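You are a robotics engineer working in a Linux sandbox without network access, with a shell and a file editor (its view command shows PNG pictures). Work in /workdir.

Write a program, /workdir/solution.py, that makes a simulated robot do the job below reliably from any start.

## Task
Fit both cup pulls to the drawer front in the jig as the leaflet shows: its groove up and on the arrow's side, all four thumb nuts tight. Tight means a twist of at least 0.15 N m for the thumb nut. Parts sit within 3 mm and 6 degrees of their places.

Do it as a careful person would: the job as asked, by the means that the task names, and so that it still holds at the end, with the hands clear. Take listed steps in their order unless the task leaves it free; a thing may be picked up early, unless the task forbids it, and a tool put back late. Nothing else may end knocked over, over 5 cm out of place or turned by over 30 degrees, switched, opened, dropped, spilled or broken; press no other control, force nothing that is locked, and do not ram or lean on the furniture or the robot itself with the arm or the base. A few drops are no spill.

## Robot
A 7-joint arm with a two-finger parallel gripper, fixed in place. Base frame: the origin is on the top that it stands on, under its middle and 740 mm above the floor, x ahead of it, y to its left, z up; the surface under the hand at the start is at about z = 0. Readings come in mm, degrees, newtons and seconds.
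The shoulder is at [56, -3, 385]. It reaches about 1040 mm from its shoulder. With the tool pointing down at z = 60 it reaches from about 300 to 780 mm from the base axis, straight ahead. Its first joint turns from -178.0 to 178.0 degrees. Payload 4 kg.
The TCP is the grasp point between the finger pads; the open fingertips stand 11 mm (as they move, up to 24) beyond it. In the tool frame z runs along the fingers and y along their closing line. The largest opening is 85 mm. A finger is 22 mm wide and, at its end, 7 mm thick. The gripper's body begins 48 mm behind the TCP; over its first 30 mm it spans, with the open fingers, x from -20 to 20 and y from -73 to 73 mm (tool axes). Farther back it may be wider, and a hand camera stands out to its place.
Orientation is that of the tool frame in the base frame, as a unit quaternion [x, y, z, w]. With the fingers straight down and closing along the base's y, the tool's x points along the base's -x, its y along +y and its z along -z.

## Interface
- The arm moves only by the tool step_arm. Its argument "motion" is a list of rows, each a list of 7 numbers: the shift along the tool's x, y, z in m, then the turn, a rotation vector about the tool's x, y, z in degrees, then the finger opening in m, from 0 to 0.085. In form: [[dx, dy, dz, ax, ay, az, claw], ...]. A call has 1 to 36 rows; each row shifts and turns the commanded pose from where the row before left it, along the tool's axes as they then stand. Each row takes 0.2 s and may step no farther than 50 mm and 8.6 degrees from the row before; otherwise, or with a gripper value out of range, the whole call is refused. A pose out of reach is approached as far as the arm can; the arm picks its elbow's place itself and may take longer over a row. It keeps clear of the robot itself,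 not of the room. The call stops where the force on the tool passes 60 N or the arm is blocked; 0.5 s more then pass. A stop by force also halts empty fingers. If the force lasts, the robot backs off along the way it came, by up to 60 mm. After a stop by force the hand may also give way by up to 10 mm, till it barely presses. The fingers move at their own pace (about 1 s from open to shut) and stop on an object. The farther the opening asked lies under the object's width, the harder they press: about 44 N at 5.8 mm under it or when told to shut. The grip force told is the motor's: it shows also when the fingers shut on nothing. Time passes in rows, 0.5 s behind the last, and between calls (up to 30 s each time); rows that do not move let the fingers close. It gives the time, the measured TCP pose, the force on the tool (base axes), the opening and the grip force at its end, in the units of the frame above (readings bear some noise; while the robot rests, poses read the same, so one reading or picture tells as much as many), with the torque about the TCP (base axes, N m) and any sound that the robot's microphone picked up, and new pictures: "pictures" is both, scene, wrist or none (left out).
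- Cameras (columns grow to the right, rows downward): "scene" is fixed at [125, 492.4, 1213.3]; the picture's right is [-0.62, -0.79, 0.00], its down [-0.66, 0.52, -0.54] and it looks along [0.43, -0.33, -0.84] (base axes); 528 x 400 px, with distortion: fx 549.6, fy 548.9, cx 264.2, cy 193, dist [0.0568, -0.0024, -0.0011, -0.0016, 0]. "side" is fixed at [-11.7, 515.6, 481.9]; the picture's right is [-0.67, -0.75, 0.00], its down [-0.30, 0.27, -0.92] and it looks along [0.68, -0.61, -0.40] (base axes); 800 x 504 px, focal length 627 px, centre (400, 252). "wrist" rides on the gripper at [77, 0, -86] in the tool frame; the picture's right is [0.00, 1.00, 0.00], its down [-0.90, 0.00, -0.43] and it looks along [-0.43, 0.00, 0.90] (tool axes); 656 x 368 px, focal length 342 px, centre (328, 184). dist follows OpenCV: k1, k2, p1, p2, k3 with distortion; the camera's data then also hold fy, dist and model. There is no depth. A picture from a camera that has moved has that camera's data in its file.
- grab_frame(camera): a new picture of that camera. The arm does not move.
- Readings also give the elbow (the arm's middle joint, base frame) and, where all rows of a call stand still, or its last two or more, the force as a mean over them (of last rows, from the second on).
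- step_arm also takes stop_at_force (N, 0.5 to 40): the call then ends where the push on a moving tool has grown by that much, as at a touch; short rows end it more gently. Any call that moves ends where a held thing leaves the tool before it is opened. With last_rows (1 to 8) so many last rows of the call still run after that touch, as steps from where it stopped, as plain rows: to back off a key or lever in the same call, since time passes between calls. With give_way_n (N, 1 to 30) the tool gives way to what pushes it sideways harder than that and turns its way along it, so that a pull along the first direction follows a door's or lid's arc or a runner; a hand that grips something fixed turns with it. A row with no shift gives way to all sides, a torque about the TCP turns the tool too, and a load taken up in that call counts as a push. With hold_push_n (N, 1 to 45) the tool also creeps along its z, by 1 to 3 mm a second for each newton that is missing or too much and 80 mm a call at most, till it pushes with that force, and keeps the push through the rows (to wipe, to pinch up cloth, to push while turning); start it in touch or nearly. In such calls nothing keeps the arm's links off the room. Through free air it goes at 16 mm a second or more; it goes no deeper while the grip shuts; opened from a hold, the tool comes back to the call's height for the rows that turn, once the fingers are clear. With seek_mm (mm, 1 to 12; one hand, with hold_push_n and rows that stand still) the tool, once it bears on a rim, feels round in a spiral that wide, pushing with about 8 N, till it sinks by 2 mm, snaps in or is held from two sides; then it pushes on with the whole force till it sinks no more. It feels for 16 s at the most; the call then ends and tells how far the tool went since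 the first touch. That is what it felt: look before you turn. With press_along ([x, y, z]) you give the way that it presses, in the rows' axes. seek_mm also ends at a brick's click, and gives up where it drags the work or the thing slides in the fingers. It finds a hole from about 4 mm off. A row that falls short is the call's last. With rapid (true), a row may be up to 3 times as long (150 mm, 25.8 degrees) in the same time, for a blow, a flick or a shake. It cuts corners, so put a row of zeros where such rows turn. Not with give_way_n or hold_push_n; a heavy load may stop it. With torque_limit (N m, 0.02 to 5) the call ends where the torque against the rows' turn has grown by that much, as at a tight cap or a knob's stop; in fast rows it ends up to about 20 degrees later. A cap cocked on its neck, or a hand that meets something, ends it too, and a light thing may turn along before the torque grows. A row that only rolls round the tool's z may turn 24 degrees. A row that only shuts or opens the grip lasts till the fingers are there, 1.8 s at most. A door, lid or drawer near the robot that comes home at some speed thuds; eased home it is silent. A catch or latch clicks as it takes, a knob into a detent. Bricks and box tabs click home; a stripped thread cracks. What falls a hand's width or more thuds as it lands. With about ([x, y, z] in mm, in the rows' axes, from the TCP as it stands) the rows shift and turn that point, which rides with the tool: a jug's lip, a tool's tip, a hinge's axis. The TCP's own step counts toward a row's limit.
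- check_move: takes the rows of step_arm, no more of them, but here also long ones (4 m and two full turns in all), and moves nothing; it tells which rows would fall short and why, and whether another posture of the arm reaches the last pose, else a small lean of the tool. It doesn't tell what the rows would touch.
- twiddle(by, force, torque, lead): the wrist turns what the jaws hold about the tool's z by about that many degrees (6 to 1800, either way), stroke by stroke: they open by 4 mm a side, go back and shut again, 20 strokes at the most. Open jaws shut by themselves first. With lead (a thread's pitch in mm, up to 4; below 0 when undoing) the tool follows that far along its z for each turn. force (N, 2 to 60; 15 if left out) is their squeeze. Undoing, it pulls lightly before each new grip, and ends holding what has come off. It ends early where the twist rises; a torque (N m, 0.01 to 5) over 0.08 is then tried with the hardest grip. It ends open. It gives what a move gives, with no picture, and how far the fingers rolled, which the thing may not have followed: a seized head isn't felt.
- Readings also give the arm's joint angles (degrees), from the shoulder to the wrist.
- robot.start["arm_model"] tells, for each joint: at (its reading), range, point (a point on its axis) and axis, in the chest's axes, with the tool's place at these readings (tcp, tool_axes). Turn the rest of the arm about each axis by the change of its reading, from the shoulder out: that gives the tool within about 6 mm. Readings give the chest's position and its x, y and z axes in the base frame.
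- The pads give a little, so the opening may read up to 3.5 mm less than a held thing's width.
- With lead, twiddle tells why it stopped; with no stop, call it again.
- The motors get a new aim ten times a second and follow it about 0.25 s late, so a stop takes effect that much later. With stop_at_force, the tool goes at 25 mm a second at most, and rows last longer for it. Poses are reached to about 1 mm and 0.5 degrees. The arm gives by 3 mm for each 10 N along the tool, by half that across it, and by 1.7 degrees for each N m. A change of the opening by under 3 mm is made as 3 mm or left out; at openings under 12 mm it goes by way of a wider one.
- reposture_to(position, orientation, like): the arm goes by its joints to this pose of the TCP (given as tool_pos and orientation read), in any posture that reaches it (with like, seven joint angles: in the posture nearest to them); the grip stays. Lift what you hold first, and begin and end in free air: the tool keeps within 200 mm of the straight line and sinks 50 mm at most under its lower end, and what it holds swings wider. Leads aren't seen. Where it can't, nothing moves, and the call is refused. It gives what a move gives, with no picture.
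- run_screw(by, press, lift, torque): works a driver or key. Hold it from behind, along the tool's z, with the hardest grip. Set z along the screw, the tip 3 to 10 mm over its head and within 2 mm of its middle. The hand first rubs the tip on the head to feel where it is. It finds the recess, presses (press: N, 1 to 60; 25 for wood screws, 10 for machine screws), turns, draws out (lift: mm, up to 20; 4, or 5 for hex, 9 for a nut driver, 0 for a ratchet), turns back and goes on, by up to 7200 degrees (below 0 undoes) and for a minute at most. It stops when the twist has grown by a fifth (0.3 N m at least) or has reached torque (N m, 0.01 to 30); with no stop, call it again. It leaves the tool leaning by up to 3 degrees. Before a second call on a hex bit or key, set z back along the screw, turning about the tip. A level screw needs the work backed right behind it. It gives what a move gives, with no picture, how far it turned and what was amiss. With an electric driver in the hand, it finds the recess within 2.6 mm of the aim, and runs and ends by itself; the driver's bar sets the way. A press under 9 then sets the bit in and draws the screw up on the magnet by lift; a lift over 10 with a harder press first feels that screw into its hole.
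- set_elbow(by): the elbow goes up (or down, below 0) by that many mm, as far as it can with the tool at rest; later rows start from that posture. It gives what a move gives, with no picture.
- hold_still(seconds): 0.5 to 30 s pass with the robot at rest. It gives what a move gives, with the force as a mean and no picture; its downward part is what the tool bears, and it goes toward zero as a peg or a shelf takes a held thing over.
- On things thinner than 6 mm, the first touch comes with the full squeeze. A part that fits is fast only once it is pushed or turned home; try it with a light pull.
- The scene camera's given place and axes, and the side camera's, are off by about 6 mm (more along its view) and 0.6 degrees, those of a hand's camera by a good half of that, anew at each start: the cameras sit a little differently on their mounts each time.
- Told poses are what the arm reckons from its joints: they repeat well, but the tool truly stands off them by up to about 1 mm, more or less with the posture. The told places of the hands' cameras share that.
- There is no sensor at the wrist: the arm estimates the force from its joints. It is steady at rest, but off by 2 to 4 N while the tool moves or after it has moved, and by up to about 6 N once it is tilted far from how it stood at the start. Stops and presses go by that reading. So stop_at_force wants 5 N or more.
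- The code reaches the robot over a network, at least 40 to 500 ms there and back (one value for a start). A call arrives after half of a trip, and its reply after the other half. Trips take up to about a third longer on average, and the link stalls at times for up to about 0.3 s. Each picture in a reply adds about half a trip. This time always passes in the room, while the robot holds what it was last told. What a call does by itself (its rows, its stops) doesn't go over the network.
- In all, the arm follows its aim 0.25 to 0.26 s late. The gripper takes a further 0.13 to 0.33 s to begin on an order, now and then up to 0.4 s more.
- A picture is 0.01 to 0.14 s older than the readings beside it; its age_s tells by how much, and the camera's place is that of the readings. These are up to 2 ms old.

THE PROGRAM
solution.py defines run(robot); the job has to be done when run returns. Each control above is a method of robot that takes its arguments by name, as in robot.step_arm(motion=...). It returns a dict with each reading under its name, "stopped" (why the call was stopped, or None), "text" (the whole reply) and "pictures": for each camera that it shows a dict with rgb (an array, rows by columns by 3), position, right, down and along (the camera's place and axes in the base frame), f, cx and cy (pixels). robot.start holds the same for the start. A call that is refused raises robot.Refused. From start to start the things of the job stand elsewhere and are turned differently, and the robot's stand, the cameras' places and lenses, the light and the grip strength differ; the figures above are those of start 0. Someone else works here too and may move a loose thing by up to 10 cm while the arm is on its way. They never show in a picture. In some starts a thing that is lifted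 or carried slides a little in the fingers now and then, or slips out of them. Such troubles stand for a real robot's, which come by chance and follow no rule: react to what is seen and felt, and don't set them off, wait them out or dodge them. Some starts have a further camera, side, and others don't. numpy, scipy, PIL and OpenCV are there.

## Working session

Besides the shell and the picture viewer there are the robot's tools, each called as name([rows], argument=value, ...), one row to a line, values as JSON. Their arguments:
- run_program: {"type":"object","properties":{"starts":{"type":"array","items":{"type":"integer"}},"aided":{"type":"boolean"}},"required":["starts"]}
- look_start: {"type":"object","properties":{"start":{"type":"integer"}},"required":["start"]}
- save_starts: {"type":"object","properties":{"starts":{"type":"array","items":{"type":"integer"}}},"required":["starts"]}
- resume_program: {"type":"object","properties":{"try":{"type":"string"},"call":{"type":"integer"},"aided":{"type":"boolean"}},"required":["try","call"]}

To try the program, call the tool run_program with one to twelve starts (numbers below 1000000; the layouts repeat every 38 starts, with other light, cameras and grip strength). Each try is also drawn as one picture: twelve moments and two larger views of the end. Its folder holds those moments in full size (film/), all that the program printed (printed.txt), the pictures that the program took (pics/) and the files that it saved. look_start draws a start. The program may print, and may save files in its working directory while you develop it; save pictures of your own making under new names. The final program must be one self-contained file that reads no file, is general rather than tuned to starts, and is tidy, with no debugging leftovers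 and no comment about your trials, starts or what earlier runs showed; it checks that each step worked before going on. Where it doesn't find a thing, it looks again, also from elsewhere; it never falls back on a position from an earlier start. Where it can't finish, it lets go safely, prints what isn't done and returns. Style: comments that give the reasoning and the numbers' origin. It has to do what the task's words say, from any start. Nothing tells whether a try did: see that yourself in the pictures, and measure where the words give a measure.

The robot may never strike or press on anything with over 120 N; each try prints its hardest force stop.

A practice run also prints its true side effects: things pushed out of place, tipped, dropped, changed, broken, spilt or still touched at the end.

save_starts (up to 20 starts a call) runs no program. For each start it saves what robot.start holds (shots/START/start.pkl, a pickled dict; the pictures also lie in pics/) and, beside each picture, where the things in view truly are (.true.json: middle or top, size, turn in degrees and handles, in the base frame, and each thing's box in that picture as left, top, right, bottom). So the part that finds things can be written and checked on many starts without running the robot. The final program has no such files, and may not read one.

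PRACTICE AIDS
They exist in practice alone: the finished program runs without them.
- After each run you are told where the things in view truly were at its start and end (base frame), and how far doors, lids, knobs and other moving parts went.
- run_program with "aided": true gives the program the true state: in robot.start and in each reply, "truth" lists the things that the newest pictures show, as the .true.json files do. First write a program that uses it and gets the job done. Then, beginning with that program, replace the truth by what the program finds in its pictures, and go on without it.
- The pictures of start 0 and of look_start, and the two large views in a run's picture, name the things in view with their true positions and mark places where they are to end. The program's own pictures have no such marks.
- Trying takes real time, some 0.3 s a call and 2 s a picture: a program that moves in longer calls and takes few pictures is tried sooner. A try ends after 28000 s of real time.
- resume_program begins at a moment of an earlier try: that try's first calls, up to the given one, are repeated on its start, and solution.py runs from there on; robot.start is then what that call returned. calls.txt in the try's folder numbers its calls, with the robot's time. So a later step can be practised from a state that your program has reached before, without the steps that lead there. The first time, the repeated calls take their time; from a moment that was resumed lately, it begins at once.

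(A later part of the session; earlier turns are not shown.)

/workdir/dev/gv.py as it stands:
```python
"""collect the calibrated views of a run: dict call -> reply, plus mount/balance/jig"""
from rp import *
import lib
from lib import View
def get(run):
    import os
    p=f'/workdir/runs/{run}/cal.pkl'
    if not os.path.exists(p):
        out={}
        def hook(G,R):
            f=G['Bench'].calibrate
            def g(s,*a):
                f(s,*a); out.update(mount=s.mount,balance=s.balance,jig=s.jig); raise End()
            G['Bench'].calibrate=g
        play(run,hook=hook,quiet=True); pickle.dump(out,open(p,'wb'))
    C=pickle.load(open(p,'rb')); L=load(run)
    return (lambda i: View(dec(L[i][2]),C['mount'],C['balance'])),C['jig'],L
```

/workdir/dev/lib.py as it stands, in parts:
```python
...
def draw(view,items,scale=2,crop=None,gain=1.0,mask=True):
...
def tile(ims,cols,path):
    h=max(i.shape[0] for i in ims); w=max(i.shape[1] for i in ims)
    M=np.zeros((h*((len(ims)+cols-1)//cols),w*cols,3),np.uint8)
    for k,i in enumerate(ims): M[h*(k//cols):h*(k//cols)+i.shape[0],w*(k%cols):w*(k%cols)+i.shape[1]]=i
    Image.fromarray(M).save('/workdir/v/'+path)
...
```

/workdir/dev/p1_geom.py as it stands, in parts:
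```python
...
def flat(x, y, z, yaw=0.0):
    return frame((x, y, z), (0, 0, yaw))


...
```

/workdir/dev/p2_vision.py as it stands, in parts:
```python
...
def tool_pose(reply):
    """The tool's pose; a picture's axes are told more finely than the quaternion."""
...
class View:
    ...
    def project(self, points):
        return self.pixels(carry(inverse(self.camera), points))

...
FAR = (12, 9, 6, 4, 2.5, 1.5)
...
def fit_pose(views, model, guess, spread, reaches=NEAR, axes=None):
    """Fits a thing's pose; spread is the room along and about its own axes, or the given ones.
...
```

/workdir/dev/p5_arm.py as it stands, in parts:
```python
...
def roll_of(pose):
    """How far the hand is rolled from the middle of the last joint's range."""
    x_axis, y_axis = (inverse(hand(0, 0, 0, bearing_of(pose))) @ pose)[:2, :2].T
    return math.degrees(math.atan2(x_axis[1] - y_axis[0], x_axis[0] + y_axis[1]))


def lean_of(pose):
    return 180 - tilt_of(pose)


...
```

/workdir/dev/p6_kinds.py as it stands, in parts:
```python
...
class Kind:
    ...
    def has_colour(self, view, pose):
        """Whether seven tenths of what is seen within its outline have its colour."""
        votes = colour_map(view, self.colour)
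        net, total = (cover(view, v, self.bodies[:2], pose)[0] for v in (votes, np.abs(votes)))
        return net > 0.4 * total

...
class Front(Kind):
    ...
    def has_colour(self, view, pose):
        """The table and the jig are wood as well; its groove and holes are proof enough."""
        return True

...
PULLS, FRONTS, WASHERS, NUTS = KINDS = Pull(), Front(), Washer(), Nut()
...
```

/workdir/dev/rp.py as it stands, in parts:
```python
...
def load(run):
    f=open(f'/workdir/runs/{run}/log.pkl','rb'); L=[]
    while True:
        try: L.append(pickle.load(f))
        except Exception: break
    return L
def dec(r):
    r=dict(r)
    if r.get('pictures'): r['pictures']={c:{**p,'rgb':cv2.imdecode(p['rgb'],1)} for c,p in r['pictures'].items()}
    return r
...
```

run_program(starts=[1,3,4,6], aided=true)

```text
start 1: the program ran to its end; ended at 374 s after 109 calls; force stops 0; side effects: none; picture: runs/019_start1/film.png
truly, at the start (base frame, mm): drawer front middle [650.0, -93.0, 27.0], turned -180.0 degrees; copper cup pull middle [915.0, -40.0, 41.0], turned -180.0 degrees; copper cup pull middle [915.0, 75.0, 41.0], turned -180.0 degrees; thick washer middle [415.0, -60.0, 19.0], turned -180.0 degrees; thick washer middle [355.0, -60.0, 19.0], turned -180.0 degrees; thick washer middle [415.0, -5.0, 19.0], turned -180.0 degrees; thick washer middle [355.0, -5.0, 19.0], turned -180.0 degrees; thumb nut middle [415.0, 65.0, 16.0], turned 180.0 degrees; thumb nut middle [355.0, 65.0, 16.0], turned 180.0 degrees; thumb nut middle [398.0, 141.0, 16.0], turned -94.0 degrees; thumb nut middle [355.0, 125.0, 16.0], turned 180.0 degrees; drawer leaflet middle [688.0, -314.0, 133.0], turned 178.0 degrees
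truly, at the end (base frame, mm): drawer front middle [650.0, -93.0, 27.0], turned -180.0 degrees; copper cup pull middle [915.0, -40.0, 41.0], turned -180.0 degrees; copper cup pull middle [915.0, 75.0, 41.0], turned -180.0 degrees; thick washer middle [408.0, 71.0, 24.0], turned -178.0 degrees; thick washer middle [555.0, 62.0, 11.0], turned 83.0 degrees; thick washer middle [481.0, 30.0, 11.0], turned 167.0 degrees; thick washer middle [540.0, 131.0, 11.0], turned -180.0 degrees; thumb nut middle [415.0, 65.0, 16.0], turned 180.0 degrees; thumb nut middle [815.0, 111.0, 16.0], turned 26.0 degrees; thumb nut middle [398.0, 141.0, 16.0], turned -94.0 degrees; thumb nut middle [355.0, 125.0, 16.0], turned -180.0 degrees; pull jig middle [650.0, 10.0, 32.0], turned -180.0 degrees; drawer project board middle [650.0, 30.0, 19.0], turned -180.0 degrees
the thumb nut is no longer where it was
the thumb nut is no longer where it was
the thumb nut is no longer where it was
t 408 71 24 0; t 555 62 11 180; t 481 30 11 0; t 540 131 11 0; t 415 65 16 0; t 815 111 16 180; t 398 141 16 0; t 355 125 16 0;

start 3: the program crashed; ended at 276 s after 89 calls; force stops 0; side effects: cp washer2 is still touched; picture: runs/019_start3/film.png
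truly, at the start (base frame, mm): drawer front middle [600.0, -43.0, 27.0], turned -180.0 degrees; copper cup pull middle [865.0, 10.0, 41.0], turned -180.0 degrees; copper cup pull middle [865.0, 125.0, 41.0], turned -180.0 degrees; thick washer middle [365.0, -10.0, 19.0], turned -180.0 degrees; thick washer middle [305.0, -10.0, 19.0], turned -180.0 degrees; thick washer middle [365.0, 45.0, 19.0], turned -180.0 degrees; thick washer middle [305.0, 45.0, 19.0], turned -180.0 degrees; thumb nut middle [365.0, 115.0, 16.0], turned 180.0 degrees; thumb nut middle [305.0, 115.0, 16.0], turned 180.0 degrees; thumb nut middle [365.0, 175.0, 16.0], turned 180.0 degrees; thumb nut middle [305.0, 175.0, 16.0], turned 180.0 degrees
truly, at the end (base frame, mm): drawer front middle [600.0, -43.0, 27.0], turned -180.0 degrees; copper cup pull middle [865.0, 10.0, 41.0], turned 180.0 degrees; copper cup pull middle [865.0, 125.0, 41.0], turned 180.0 degrees; thick washer middle [365.0, -10.0, 19.0], turned -180.0 degrees; thick washer middle [304.0, -16.0, 17.0], turned -169.0 degrees; thick washer middle [424.0, 76.0, 339.0], turned 159.0 degrees; thick washer middle [491.0, 180.0, 11.0], turned 179.0 degrees; thumb nut middle [365.0, 115.0, 16.0], turned -180.0 degrees; thumb nut middle [769.0, 162.0, 16.0], turned 33.0 degrees; thumb nut middle [684.0, 158.0, 16.0], turned 35.0 degrees; thumb nut middle [636.0, 165.0, 16.0], turned -158.0 degrees; pull jig middle [600.0, 60.0, 32.0], turned -180.0 degrees; drawer project board middle [600.0, 80.0, 19.0], turned -180.0 degrees; drawer leaflet middle [518.0, -259.0, 133.0], turned -162.0 degrees
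the thumb nut is no longer where it was
the fingers didn't close on the washer as meant
a move fell short (out of reach)
E Refused('it found no way there; nothing moved')
Traceback (most recent call last):
  File "solution.py", line 1764, in run
    _run(_Logged(robot))
    ~~~~^^^^^^^^^^^^^^^^
  File "solution.py", line 1734, in run
    b.look_at(J @ shift(*spot), 270)
    ~~~~~~~~~^^^^^^^^^^^^^^^^^^^^^^^
  File "solution.py", line 1249, in look_at
    return self.look_from(self.viewpoints(pose, distance, [0]))
           ~~~~~~~~~~~~~~^^^^^^^^^^^^^^^^^^^^^^^^^^^^^^^^^^^^^^
  File "solution.py", line 1245, in look_from
    return self.go(tool, OPEN)
           ~~~~~~~^^^^^^^^^^^^
  File "solution.py", line 1206, in go
    arm.straighten(arm.pose)
    ~~~~~~~~~~~~~~^^^^^^^^^^
  File "solution.py", line 807, in straighten
    self.use("reposture_to", position=goal[:3, 3].tolist(),
    ~~~~~~~~^^^^^^^^^^^^^^^^^^^^^^^^^^^^^^^^^^^^^^^^^^^^^^^
  File "solution.py", line 771, in use
    self.note(getattr(self.robot, control)(**arguments))
              ~~~~~~~~~~~~~~~~~~~~~~~~~~~~^^^^^^^^^^^^^
  File "solution.py", line 1758, in call
    try: r = getattr(self._r, name)(**kw)
             ~~~~~~~~~~~~~~~~~~~~~~^^^^^^
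Refused: it found no way there; nothing moved

start 4: the program ran to its end; ended at 361 s after 104 calls; force stops 0; side effects: none; picture: runs/019_start4/film.png
truly, at the start (base frame, mm): drawer front middle [600.0, -193.0, 27.0], turned -180.0 degrees; copper cup pull middle [865.0, -140.0, 41.0], turned -180.0 degrees; copper cup pull middle [865.0, -25.0, 41.0], turned -180.0 degrees; thick washer middle [365.0, -160.0, 19.0], turned -180.0 degrees; thick washer middle [305.0, -160.0, 19.0], turned -180.0 degrees; thick washer middle [365.0, -105.0, 19.0], turned -180.0 degrees; thick washer middle [305.0, -105.0, 19.0], turned -180.0 degrees; thumb nut middle [365.0, -35.0, 16.0], turned 180.0 degrees; thumb nut middle [305.0, -35.0, 16.0], turned 180.0 degrees; thumb nut middle [365.0, 25.0, 16.0], turned 180.0 degrees; thumb nut middle [305.0, 25.0, 16.0], turned 180.0 degrees; drawer leaflet middle [596.0, -410.0, 133.0], turned 162.0 degrees
truly, at the end (base frame, mm): drawer front middle [600.0, -193.0, 27.0], turned 180.0 degrees; copper cup pull middle [865.0, -140.0, 41.0], turned 180.0 degrees; copper cup pull middle [865.0, -25.0, 41.0], turned 180.0 degrees; thick washer middle [360.0, -31.0, 24.0], turned -179.0 degrees; thick washer middle [489.0, 38.0, 11.0], turned 180.0 degrees; thick washer middle [711.0, 21.0, 11.0], turned -180.0 degrees; thick washer middle [516.0, -33.0, 11.0], turned 60.0 degrees; thumb nut middle [365.0, -35.0, 16.0], turned 180.0 degrees; thumb nut middle [305.0, -35.0, 16.0], turned 180.0 degrees; thumb nut middle [365.0, 25.0, 16.0], turned 180.0 degrees; thumb nut middle [305.0, 25.0, 16.0], turned 180.0 degrees; pull jig middle [600.0, -90.0, 32.0], turned -180.0 degrees; drawer project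 board middle [600.0, -70.0, 19.0], turned 180.0 degrees
the thumb nut is no longer where it was
the thumb nut is no longer where it was
the thumb nut is no longer where it was
the thumb nut is no longer where it was
a move fell short (out of reach)
t 360 -31 24 0; t 489 38 11 0; t 711 21 11 0; t 516 -33 11 180; t 365 -35 16 0; t 305 -35 16 0; t 365 25 16 0; t 305 25 16 0;

start 6: the program ran to its end; ended at 349 s after 111 calls; force stops 0; side effects: none; picture: runs/019_start6/film.png
truly, at the start (base frame, mm): drawer front middle [600.0, -43.0, 27.0], turned -180.0 degrees; copper cup pull middle [865.0, 10.0, 41.0], turned -180.0 degrees; copper cup pull middle [865.0, 125.0, 41.0], turned -180.0 degrees; thick washer middle [365.0, -10.0, 19.0], turned -180.0 degrees; thick washer middle [305.0, -10.0, 19.0], turned -180.0 degrees; thick washer middle [365.0, 45.0, 19.0], turned -180.0 degrees; thick washer middle [305.0, 45.0, 19.0], turned -180.0 degrees; thumb nut middle [365.0, 115.0, 16.0], turned 180.0 degrees; thumb nut middle [305.0, 115.0, 16.0], turned 180.0 degrees; thumb nut middle [357.0, 167.0, 16.0], turned -13.0 degrees; thumb nut middle [305.0, 175.0, 16.0], turned 180.0 degrees; pull jig middle [600.0, 60.0, 32.0], turned -180.0 degrees; drawer project board middle [600.0, 80.0, 19.0], turned -180.0 degrees; drawer leaflet middle [662.0, -225.0, 133.0], turned -177.0 degrees
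truly, at the end (base frame, mm): drawer front middle [600.0, -43.0, 27.0], turned 180.0 degrees; copper cup pull middle [865.0, 10.0, 41.0], turned 180.0 degrees; copper cup pull middle [865.0, 125.0, 41.0], turned 180.0 degrees; thick washer middle [359.0, 112.0, 24.0], turned 177.0 degrees; thick washer middle [499.0, 112.0, 11.0], turned 112.0 degrees; thick washer middle [710.0, 171.0, 11.0], turned 180.0 degrees; thick washer middle [491.0, 172.0, 11.0], turned 167.0 degrees; thumb nut middle [365.0, 115.0, 16.0], turned 180.0 degrees; thumb nut middle [768.0, 160.0, 16.0], turned 6.0 degrees; thumb nut middle [357.0, 167.0, 16.0], turned -13.0 degrees; thumb nut middle [305.0, 175.0, 16.0], turned 180.0 degrees; pull jig middle [600.0, 60.0, 32.0], turned 180.0 degrees; drawer project board middle [600.0, 80.0, 19.0], turned -180.0 degrees
the thumb nut is no longer where it was
the thumb nut is no longer where it was
the thumb nut is no longer where it was
a move fell short (out of reach)
t 359 112 24 0; t 499 112 11 0; t 710 171 11 0; t 491 172 11 0; t 365 115 16 0; t 768 160 16 180; t 357 167 16 0; t 305 175 16 0;
```

```bash
cd /workdir/dev; (python rp.py 019_start4 > /tmp/o4.txt 2>&1 & python rp.py 019_start3 > /tmp/o3.txt 2>&1; wait); cut -c1-150 /tmp/o4.txt | head -30; cut -c1-150 /tmp/o3.txt | head -30; python - <<'EOF'
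from rp import *
import lib
for run in ('019_start4','019_start3','019_start6'):
    L=load(run)
    for i,(n,k,r) in enumerate(L):
        for a in r:
            if 'out of reach' in a:
                p=lib.tool_pose(dec(r)); print(run,i,np.array(r['tool_pos']),'lean %.0f roll %.0f'%(lib.lean_of(p),lib.roll_of(p)),np.array(r['joint angles']),np.array(L[i-1][2]['joint angles']),str(r[a])[:170])
EOF
```

```text
#9 jig (600.2 -89.9 -0.2|-0.0 0.0 -0.0) mount (-4.5 2.4 0.1|0.0 0.1 0.0) [1.  0.9 1.1]
  pull [[265, -50, 38], [265, 65, 36]]
  drawer front [[0, -103, 35]]
  washer [[-236, -15, 17], [-295, -70, 20], [-235, -71, 20], [-301, -16, 8], [-177, -55, 74], [189, -52, 73]]
  thumb nut [[-236, 55, 21], [-236, 115, 21], [-296, 55, 21], [-296, 114, 22]]
#15 measure thumb nut (304.7 -35.0 21.8|-150.0 0.1 1.5) true [305. -35.  16.] y180.0 t0
the thumb nut is no longer where it was
#19 measure thumb nut (304.9 -35.3 21.8|-149.9 -0.4 0.6) true [305. -35.  16.] y180.0 t0
the thumb nut is no longer where it was
#23 measure thumb nut (304.7 -35.3 21.5|30.2 -0.6 0.3) true [305. -35.  16.] y180.0 t0
the thumb nut is no longer where it was
#27 measure thumb nut (304.6 -35.4 21.3|30.2 0.3 0.1) true [305. -35.  16.] y180.0 t0
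the thumb nut is no longer where it was
#31 measure washer (304.6 -160.1 19.7|0.0 0.3 -1.0) true [ 305. -160.   19.] y-180.0 t0
#35  took lean 0 roll -33 w 18.0 cost 0 off (0.4 -0.0 -0.1|0.0 0.0 0.0)
#41 measure washer (304.6 -105.4 19.2|-0.1 1.3 0.1) true [ 305. -105.   19.] y180.0 t0
#45  took lean 0 roll 7 w 17.2 cost 30 off (-0.1 0.0 0.1|0.0 0.0 0.0)
#51 measure washer (364.8 -105.3 19.4|-0.0 0.6 -1.0) true [ 365. -105.   19.] y180.0 t0
#55  took lean 0 roll -19 w 18.0 cost 0 off (0.6 -0.0 -0.3|0.0 0.0 0.0)
a move fell short (out of reach)
   #58 step_arm {'stop_at_force': 6.0} [712.1  21.6  33. ] w 18.0 F [0.9 0.2 0.3]  stopped in row 8: touch
#63 measure washer (364.6 -160.5 19.6|-0.1 1.1 0.7) true [ 365. -160.   19.] y-180.0 t0
#67  took lean 0 roll -28 w 18.0 cost 0 off (-0.0 -0.0 0.4|0.0 0.0 0.0)
t 360 -31 24 0; t 489 38 11 0; t 711 21 11 0; t 516 -33 11 180; t 365 -35 16 0; t 305 -35 16 0; t 365 25 16 0; t 305 25 16 0; 
#9 jig (600.1 60.4 -0.0|0.1 0.0 0.0) mount (-0.7 0.5 -4.9|-0.0 -0.2 0.0) [0.9 0.9 1.2]
  pull [[265, -51, 39], [265, 64, 41]]
  drawer front [[0, -103, 35]]
  washer [[-295, -15, 19], [-235, -15, 18], [-295, -70, 20], [-235, -70, 20]]
  thumb nut [[-236, 116, 21], [-239, 56, 6], [-296, 115, 22], [-296, 56, 21]]
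#15 measure thumb nut (304.8 115.6 22.0|-119.3 0.7 1.4) true [305. 115.  16.] y180.0 t0
#19  took lean 45 roll -5 w 21.9 cost 50 off (-0.3 -0.0 0.2|0.0 0.0 0.0)
#26 measure thumb nut (364.8 175.2 21.7|60.0 -0.1 0.4) true [365. 175.  16.] y-180.0 t0
#30  took lean 45 roll -0 w 21.9 cost 50 off (-0.4 0.0 -0.2|0.0 0.0 0.0)
#37 measure thumb nut (305.0 175.4 22.0|59.7 -0.1 0.9) true [305. 175.  16.] y-180.0 t0
#41  took lean 45 roll 5 w 21.9 cost 50 off (0.3 0.0 -0.4|0.0 0.0 0.0)
#50 measure thumb nut (365.0 115.3 22.4|-59.3 0.8 1.4) true [365. 115.  16.] y-180.0 t0
the thumb nut is no longer where it was
#54 measure washer (305.1 45.5 20.0|0.0 0.2 0.1) true [305.  45.  19.] y-180.0 t0
#58  took lean 10 roll 10 w 18.0 cost 10 off (-0.9 0.0 -0.2|0.0 0.0 0.0)
#64 measure washer (305.1 -9.7 20.2|-0.2 -0.1 -0.5) true [305. -10.  19.] y-180.0 t0
the fingers didn't close on the washer as meant
#74 measure washer None 
#78 measure washer None 
#80 measure washer (365.1 45.4 20.0|-0.1 1.3 1.3) true [365.  45.  19.] y-180.0 t0
#84  took lean 0 roll -7 w 16.3 cost 30 off (-0.2 -0.0 -0.1|0.0 0.0 0.0)
a move fell short (out of reach)
E Refused('it found no way there; nothing moved')
Traceback (most recent call last):
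  File "/workdir/dev/rp.py", line 72, in <module>
    play(sys.argv[1],'new' in sys.argv,2 if 'v' in sys.argv else 1)
    ~~~~^^^^^^^^^^^^^^^^^^^^^^^^^^^^^^^^^^^^^^^^^^^^^^^^^^^^^^^^^^^
  File "/workdir/dev/rp.py", line 68, in play
    try: G['run'](R)
         ~~~~~~~~^^^
019_start4 56 [407.7 -78.5  95. ] lean 23 roll -13 [-43.8  50.3 -34.1 144.9 -28.  -35.8  52. ] [-17.6  46.6   2.  130.7 -29.2   2.8  48. ] row 5 (row 5: joint 4 at its end (1 is at the shoulder); short by 6.0 mm and 2.0 degrees)
019_start3 85 [411.9  75.7  99.1] lean 25 roll 10 [ -27.1   91.5  -85.7  145.1  116.7  100.3 -113.9] [  8.5  46.   -0.1 133.1  23.2   0.9 -16.7] row 6 (row 6: joint 4 at its end (1 is at the shoulder); short by 15.0 mm and 6.0 degrees)
019_start6 63 [404.   69.2  90.3] lean 21 roll 11 [  8.3  44.4 -10.7 144.8 -24.5 -31.9   8.8] [  8.3  46.6   0.2 133.1  -6.5   0.1  -1.4] row 5 (row 5: joint 4 at its end (1 is at the shoulder); short by 11.0 mm and 4.0 degrees)
```

```bash
cd /workdir/dev; cat > a8.py <<'EOF'
import gv,lib
from lib import *
ims=[]
for run,i,p in (('019_start4',17,(304.7,-35,22)),('019_start3',52,(365,115.3,22)),('019_start3',17,(304.8,115.6,22))):
    V,jig,L=gv.get(run)
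    while not L[i][2].get('pictures'): i-=1
    v=V(i); w=flat(*p); print(i,fit_pose([v],nut_edges,w,(2,2,0,0,0,2),FAR[1:])[1:],NUTS.has_colour(v,w))
    ims.append(draw(v,[(w,nut_edges)],2,(200,120,456,368)))
V,jig,L=gv.get('019_start3')
for i in (65,70,73):
    while not L[i][2].get('pictures'): i+=1
    v=V(i); w=flat(305,-12,19); u,y=v.project(w[:3,3]).astype(int); ims.append(draw(v,[],3,(u-85,y-80,u+85,y+80)))
print([t for t in L[73][2]['truth'] if 'washer' in t['name']][:2])
for i in range(64,69): print(i,L[i][2]['tool_pos'],L[i][2]['grip_width'],L[i][2]['stopped'])
tile(ims,3,'a.png')
EOF
python a8.py
```

```text
16 (np.float64(0.7868852459016393), np.int64(48)) False
51 (np.float64(0.8360655737704918), np.int64(51)) False
16 (np.float64(0.6166666666666667), np.int64(37)) True
[{'name': 'thick washer', 'centre': [365.0, -10.0, 19.0], 'size': [18.0, 18.0, 3.0], 'yaw': -180.0, 'tilt': 0, 'foot_top_z': [17.0, 20.0]}, {'name': 'thick washer', 'centre': [304.0, -16.0, 17.0], 'size': [18.0, 18.0, 3.0], 'yaw': -169.0, 'tilt': 62, 'foot_top_z': [6.0, 28.0]}]
64 [301.1, 55.9, 109.9] 85.2 None
65 [311.6, -10.3, 56.1] 27.2 None
66 [309.0, -9.4, 42.4] 27.2 None
67 [309.8, -10.0, 44.0] 0.0 None
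68 [309.7, -10.0, 44.2] 26.9 None
```

View /workdir/v/a.png

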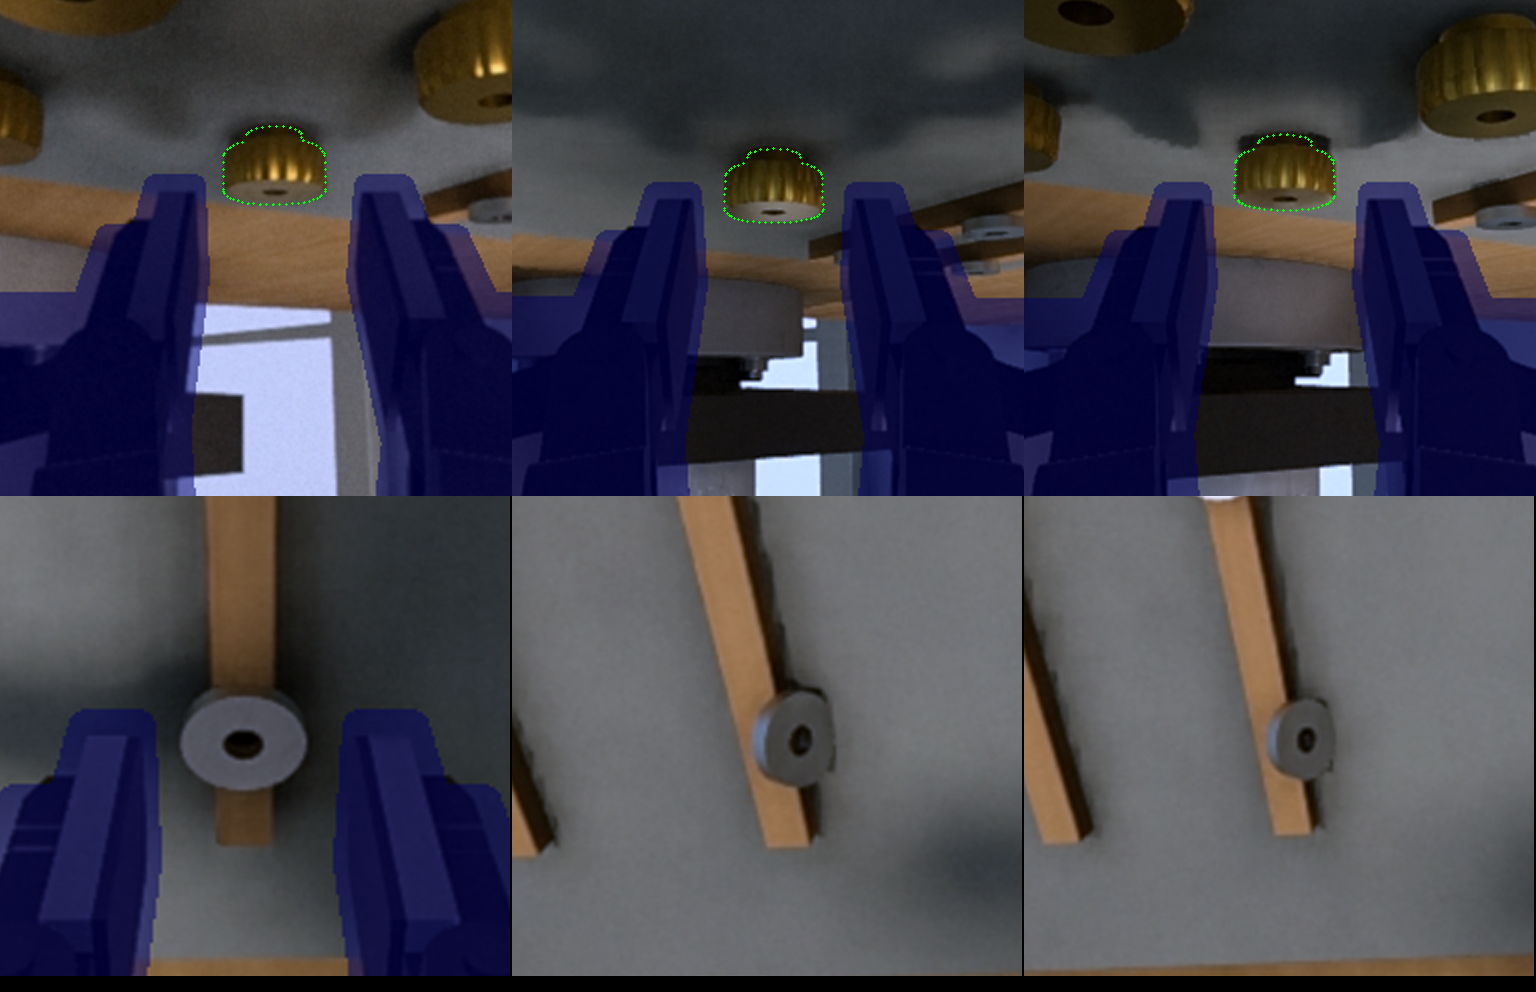

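```bash
cd /workdir/dev; cat > dd.py <<'EOF'
import gv
from lib import *
def items(run):
    V,jig,L=gv.get(run)
    pics=[i for i in range(len(L)) if L[i][2].get('pictures')]
    seen=[]
    txt=open(f'/workdir/runs/{run}/printed.txt').read().strip().split('\n')[-1]
    rows=[list(map(int,t.split()[1:])) for t in txt.split(';') if t.strip()]
    pics=pics[-3*len(rows):]
    for k,r in enumerate(rows):
        yield r,[V(i) for i in pics[3*k:3*k+3]],jig
if __name__=='__main__':
    ims=[]
    for run in ('019_start1','019_start4','019_start6'):
        for r,vs,jig in items(run):
            if r[2]==11 or r[3]==180:
                for v in vs[:(3 if r[2]==16 else 2)]:
                    u,y=v.project(np.array(r[:3],float)).astype(int); ims.append(draw(v,[],3 if r[2]==16 else 3,(u-32,y-32,u+32,y+32),1.2))
    tile(ims,6,'a.png')
EOF
python dd.py
```

```text
(no output)
```

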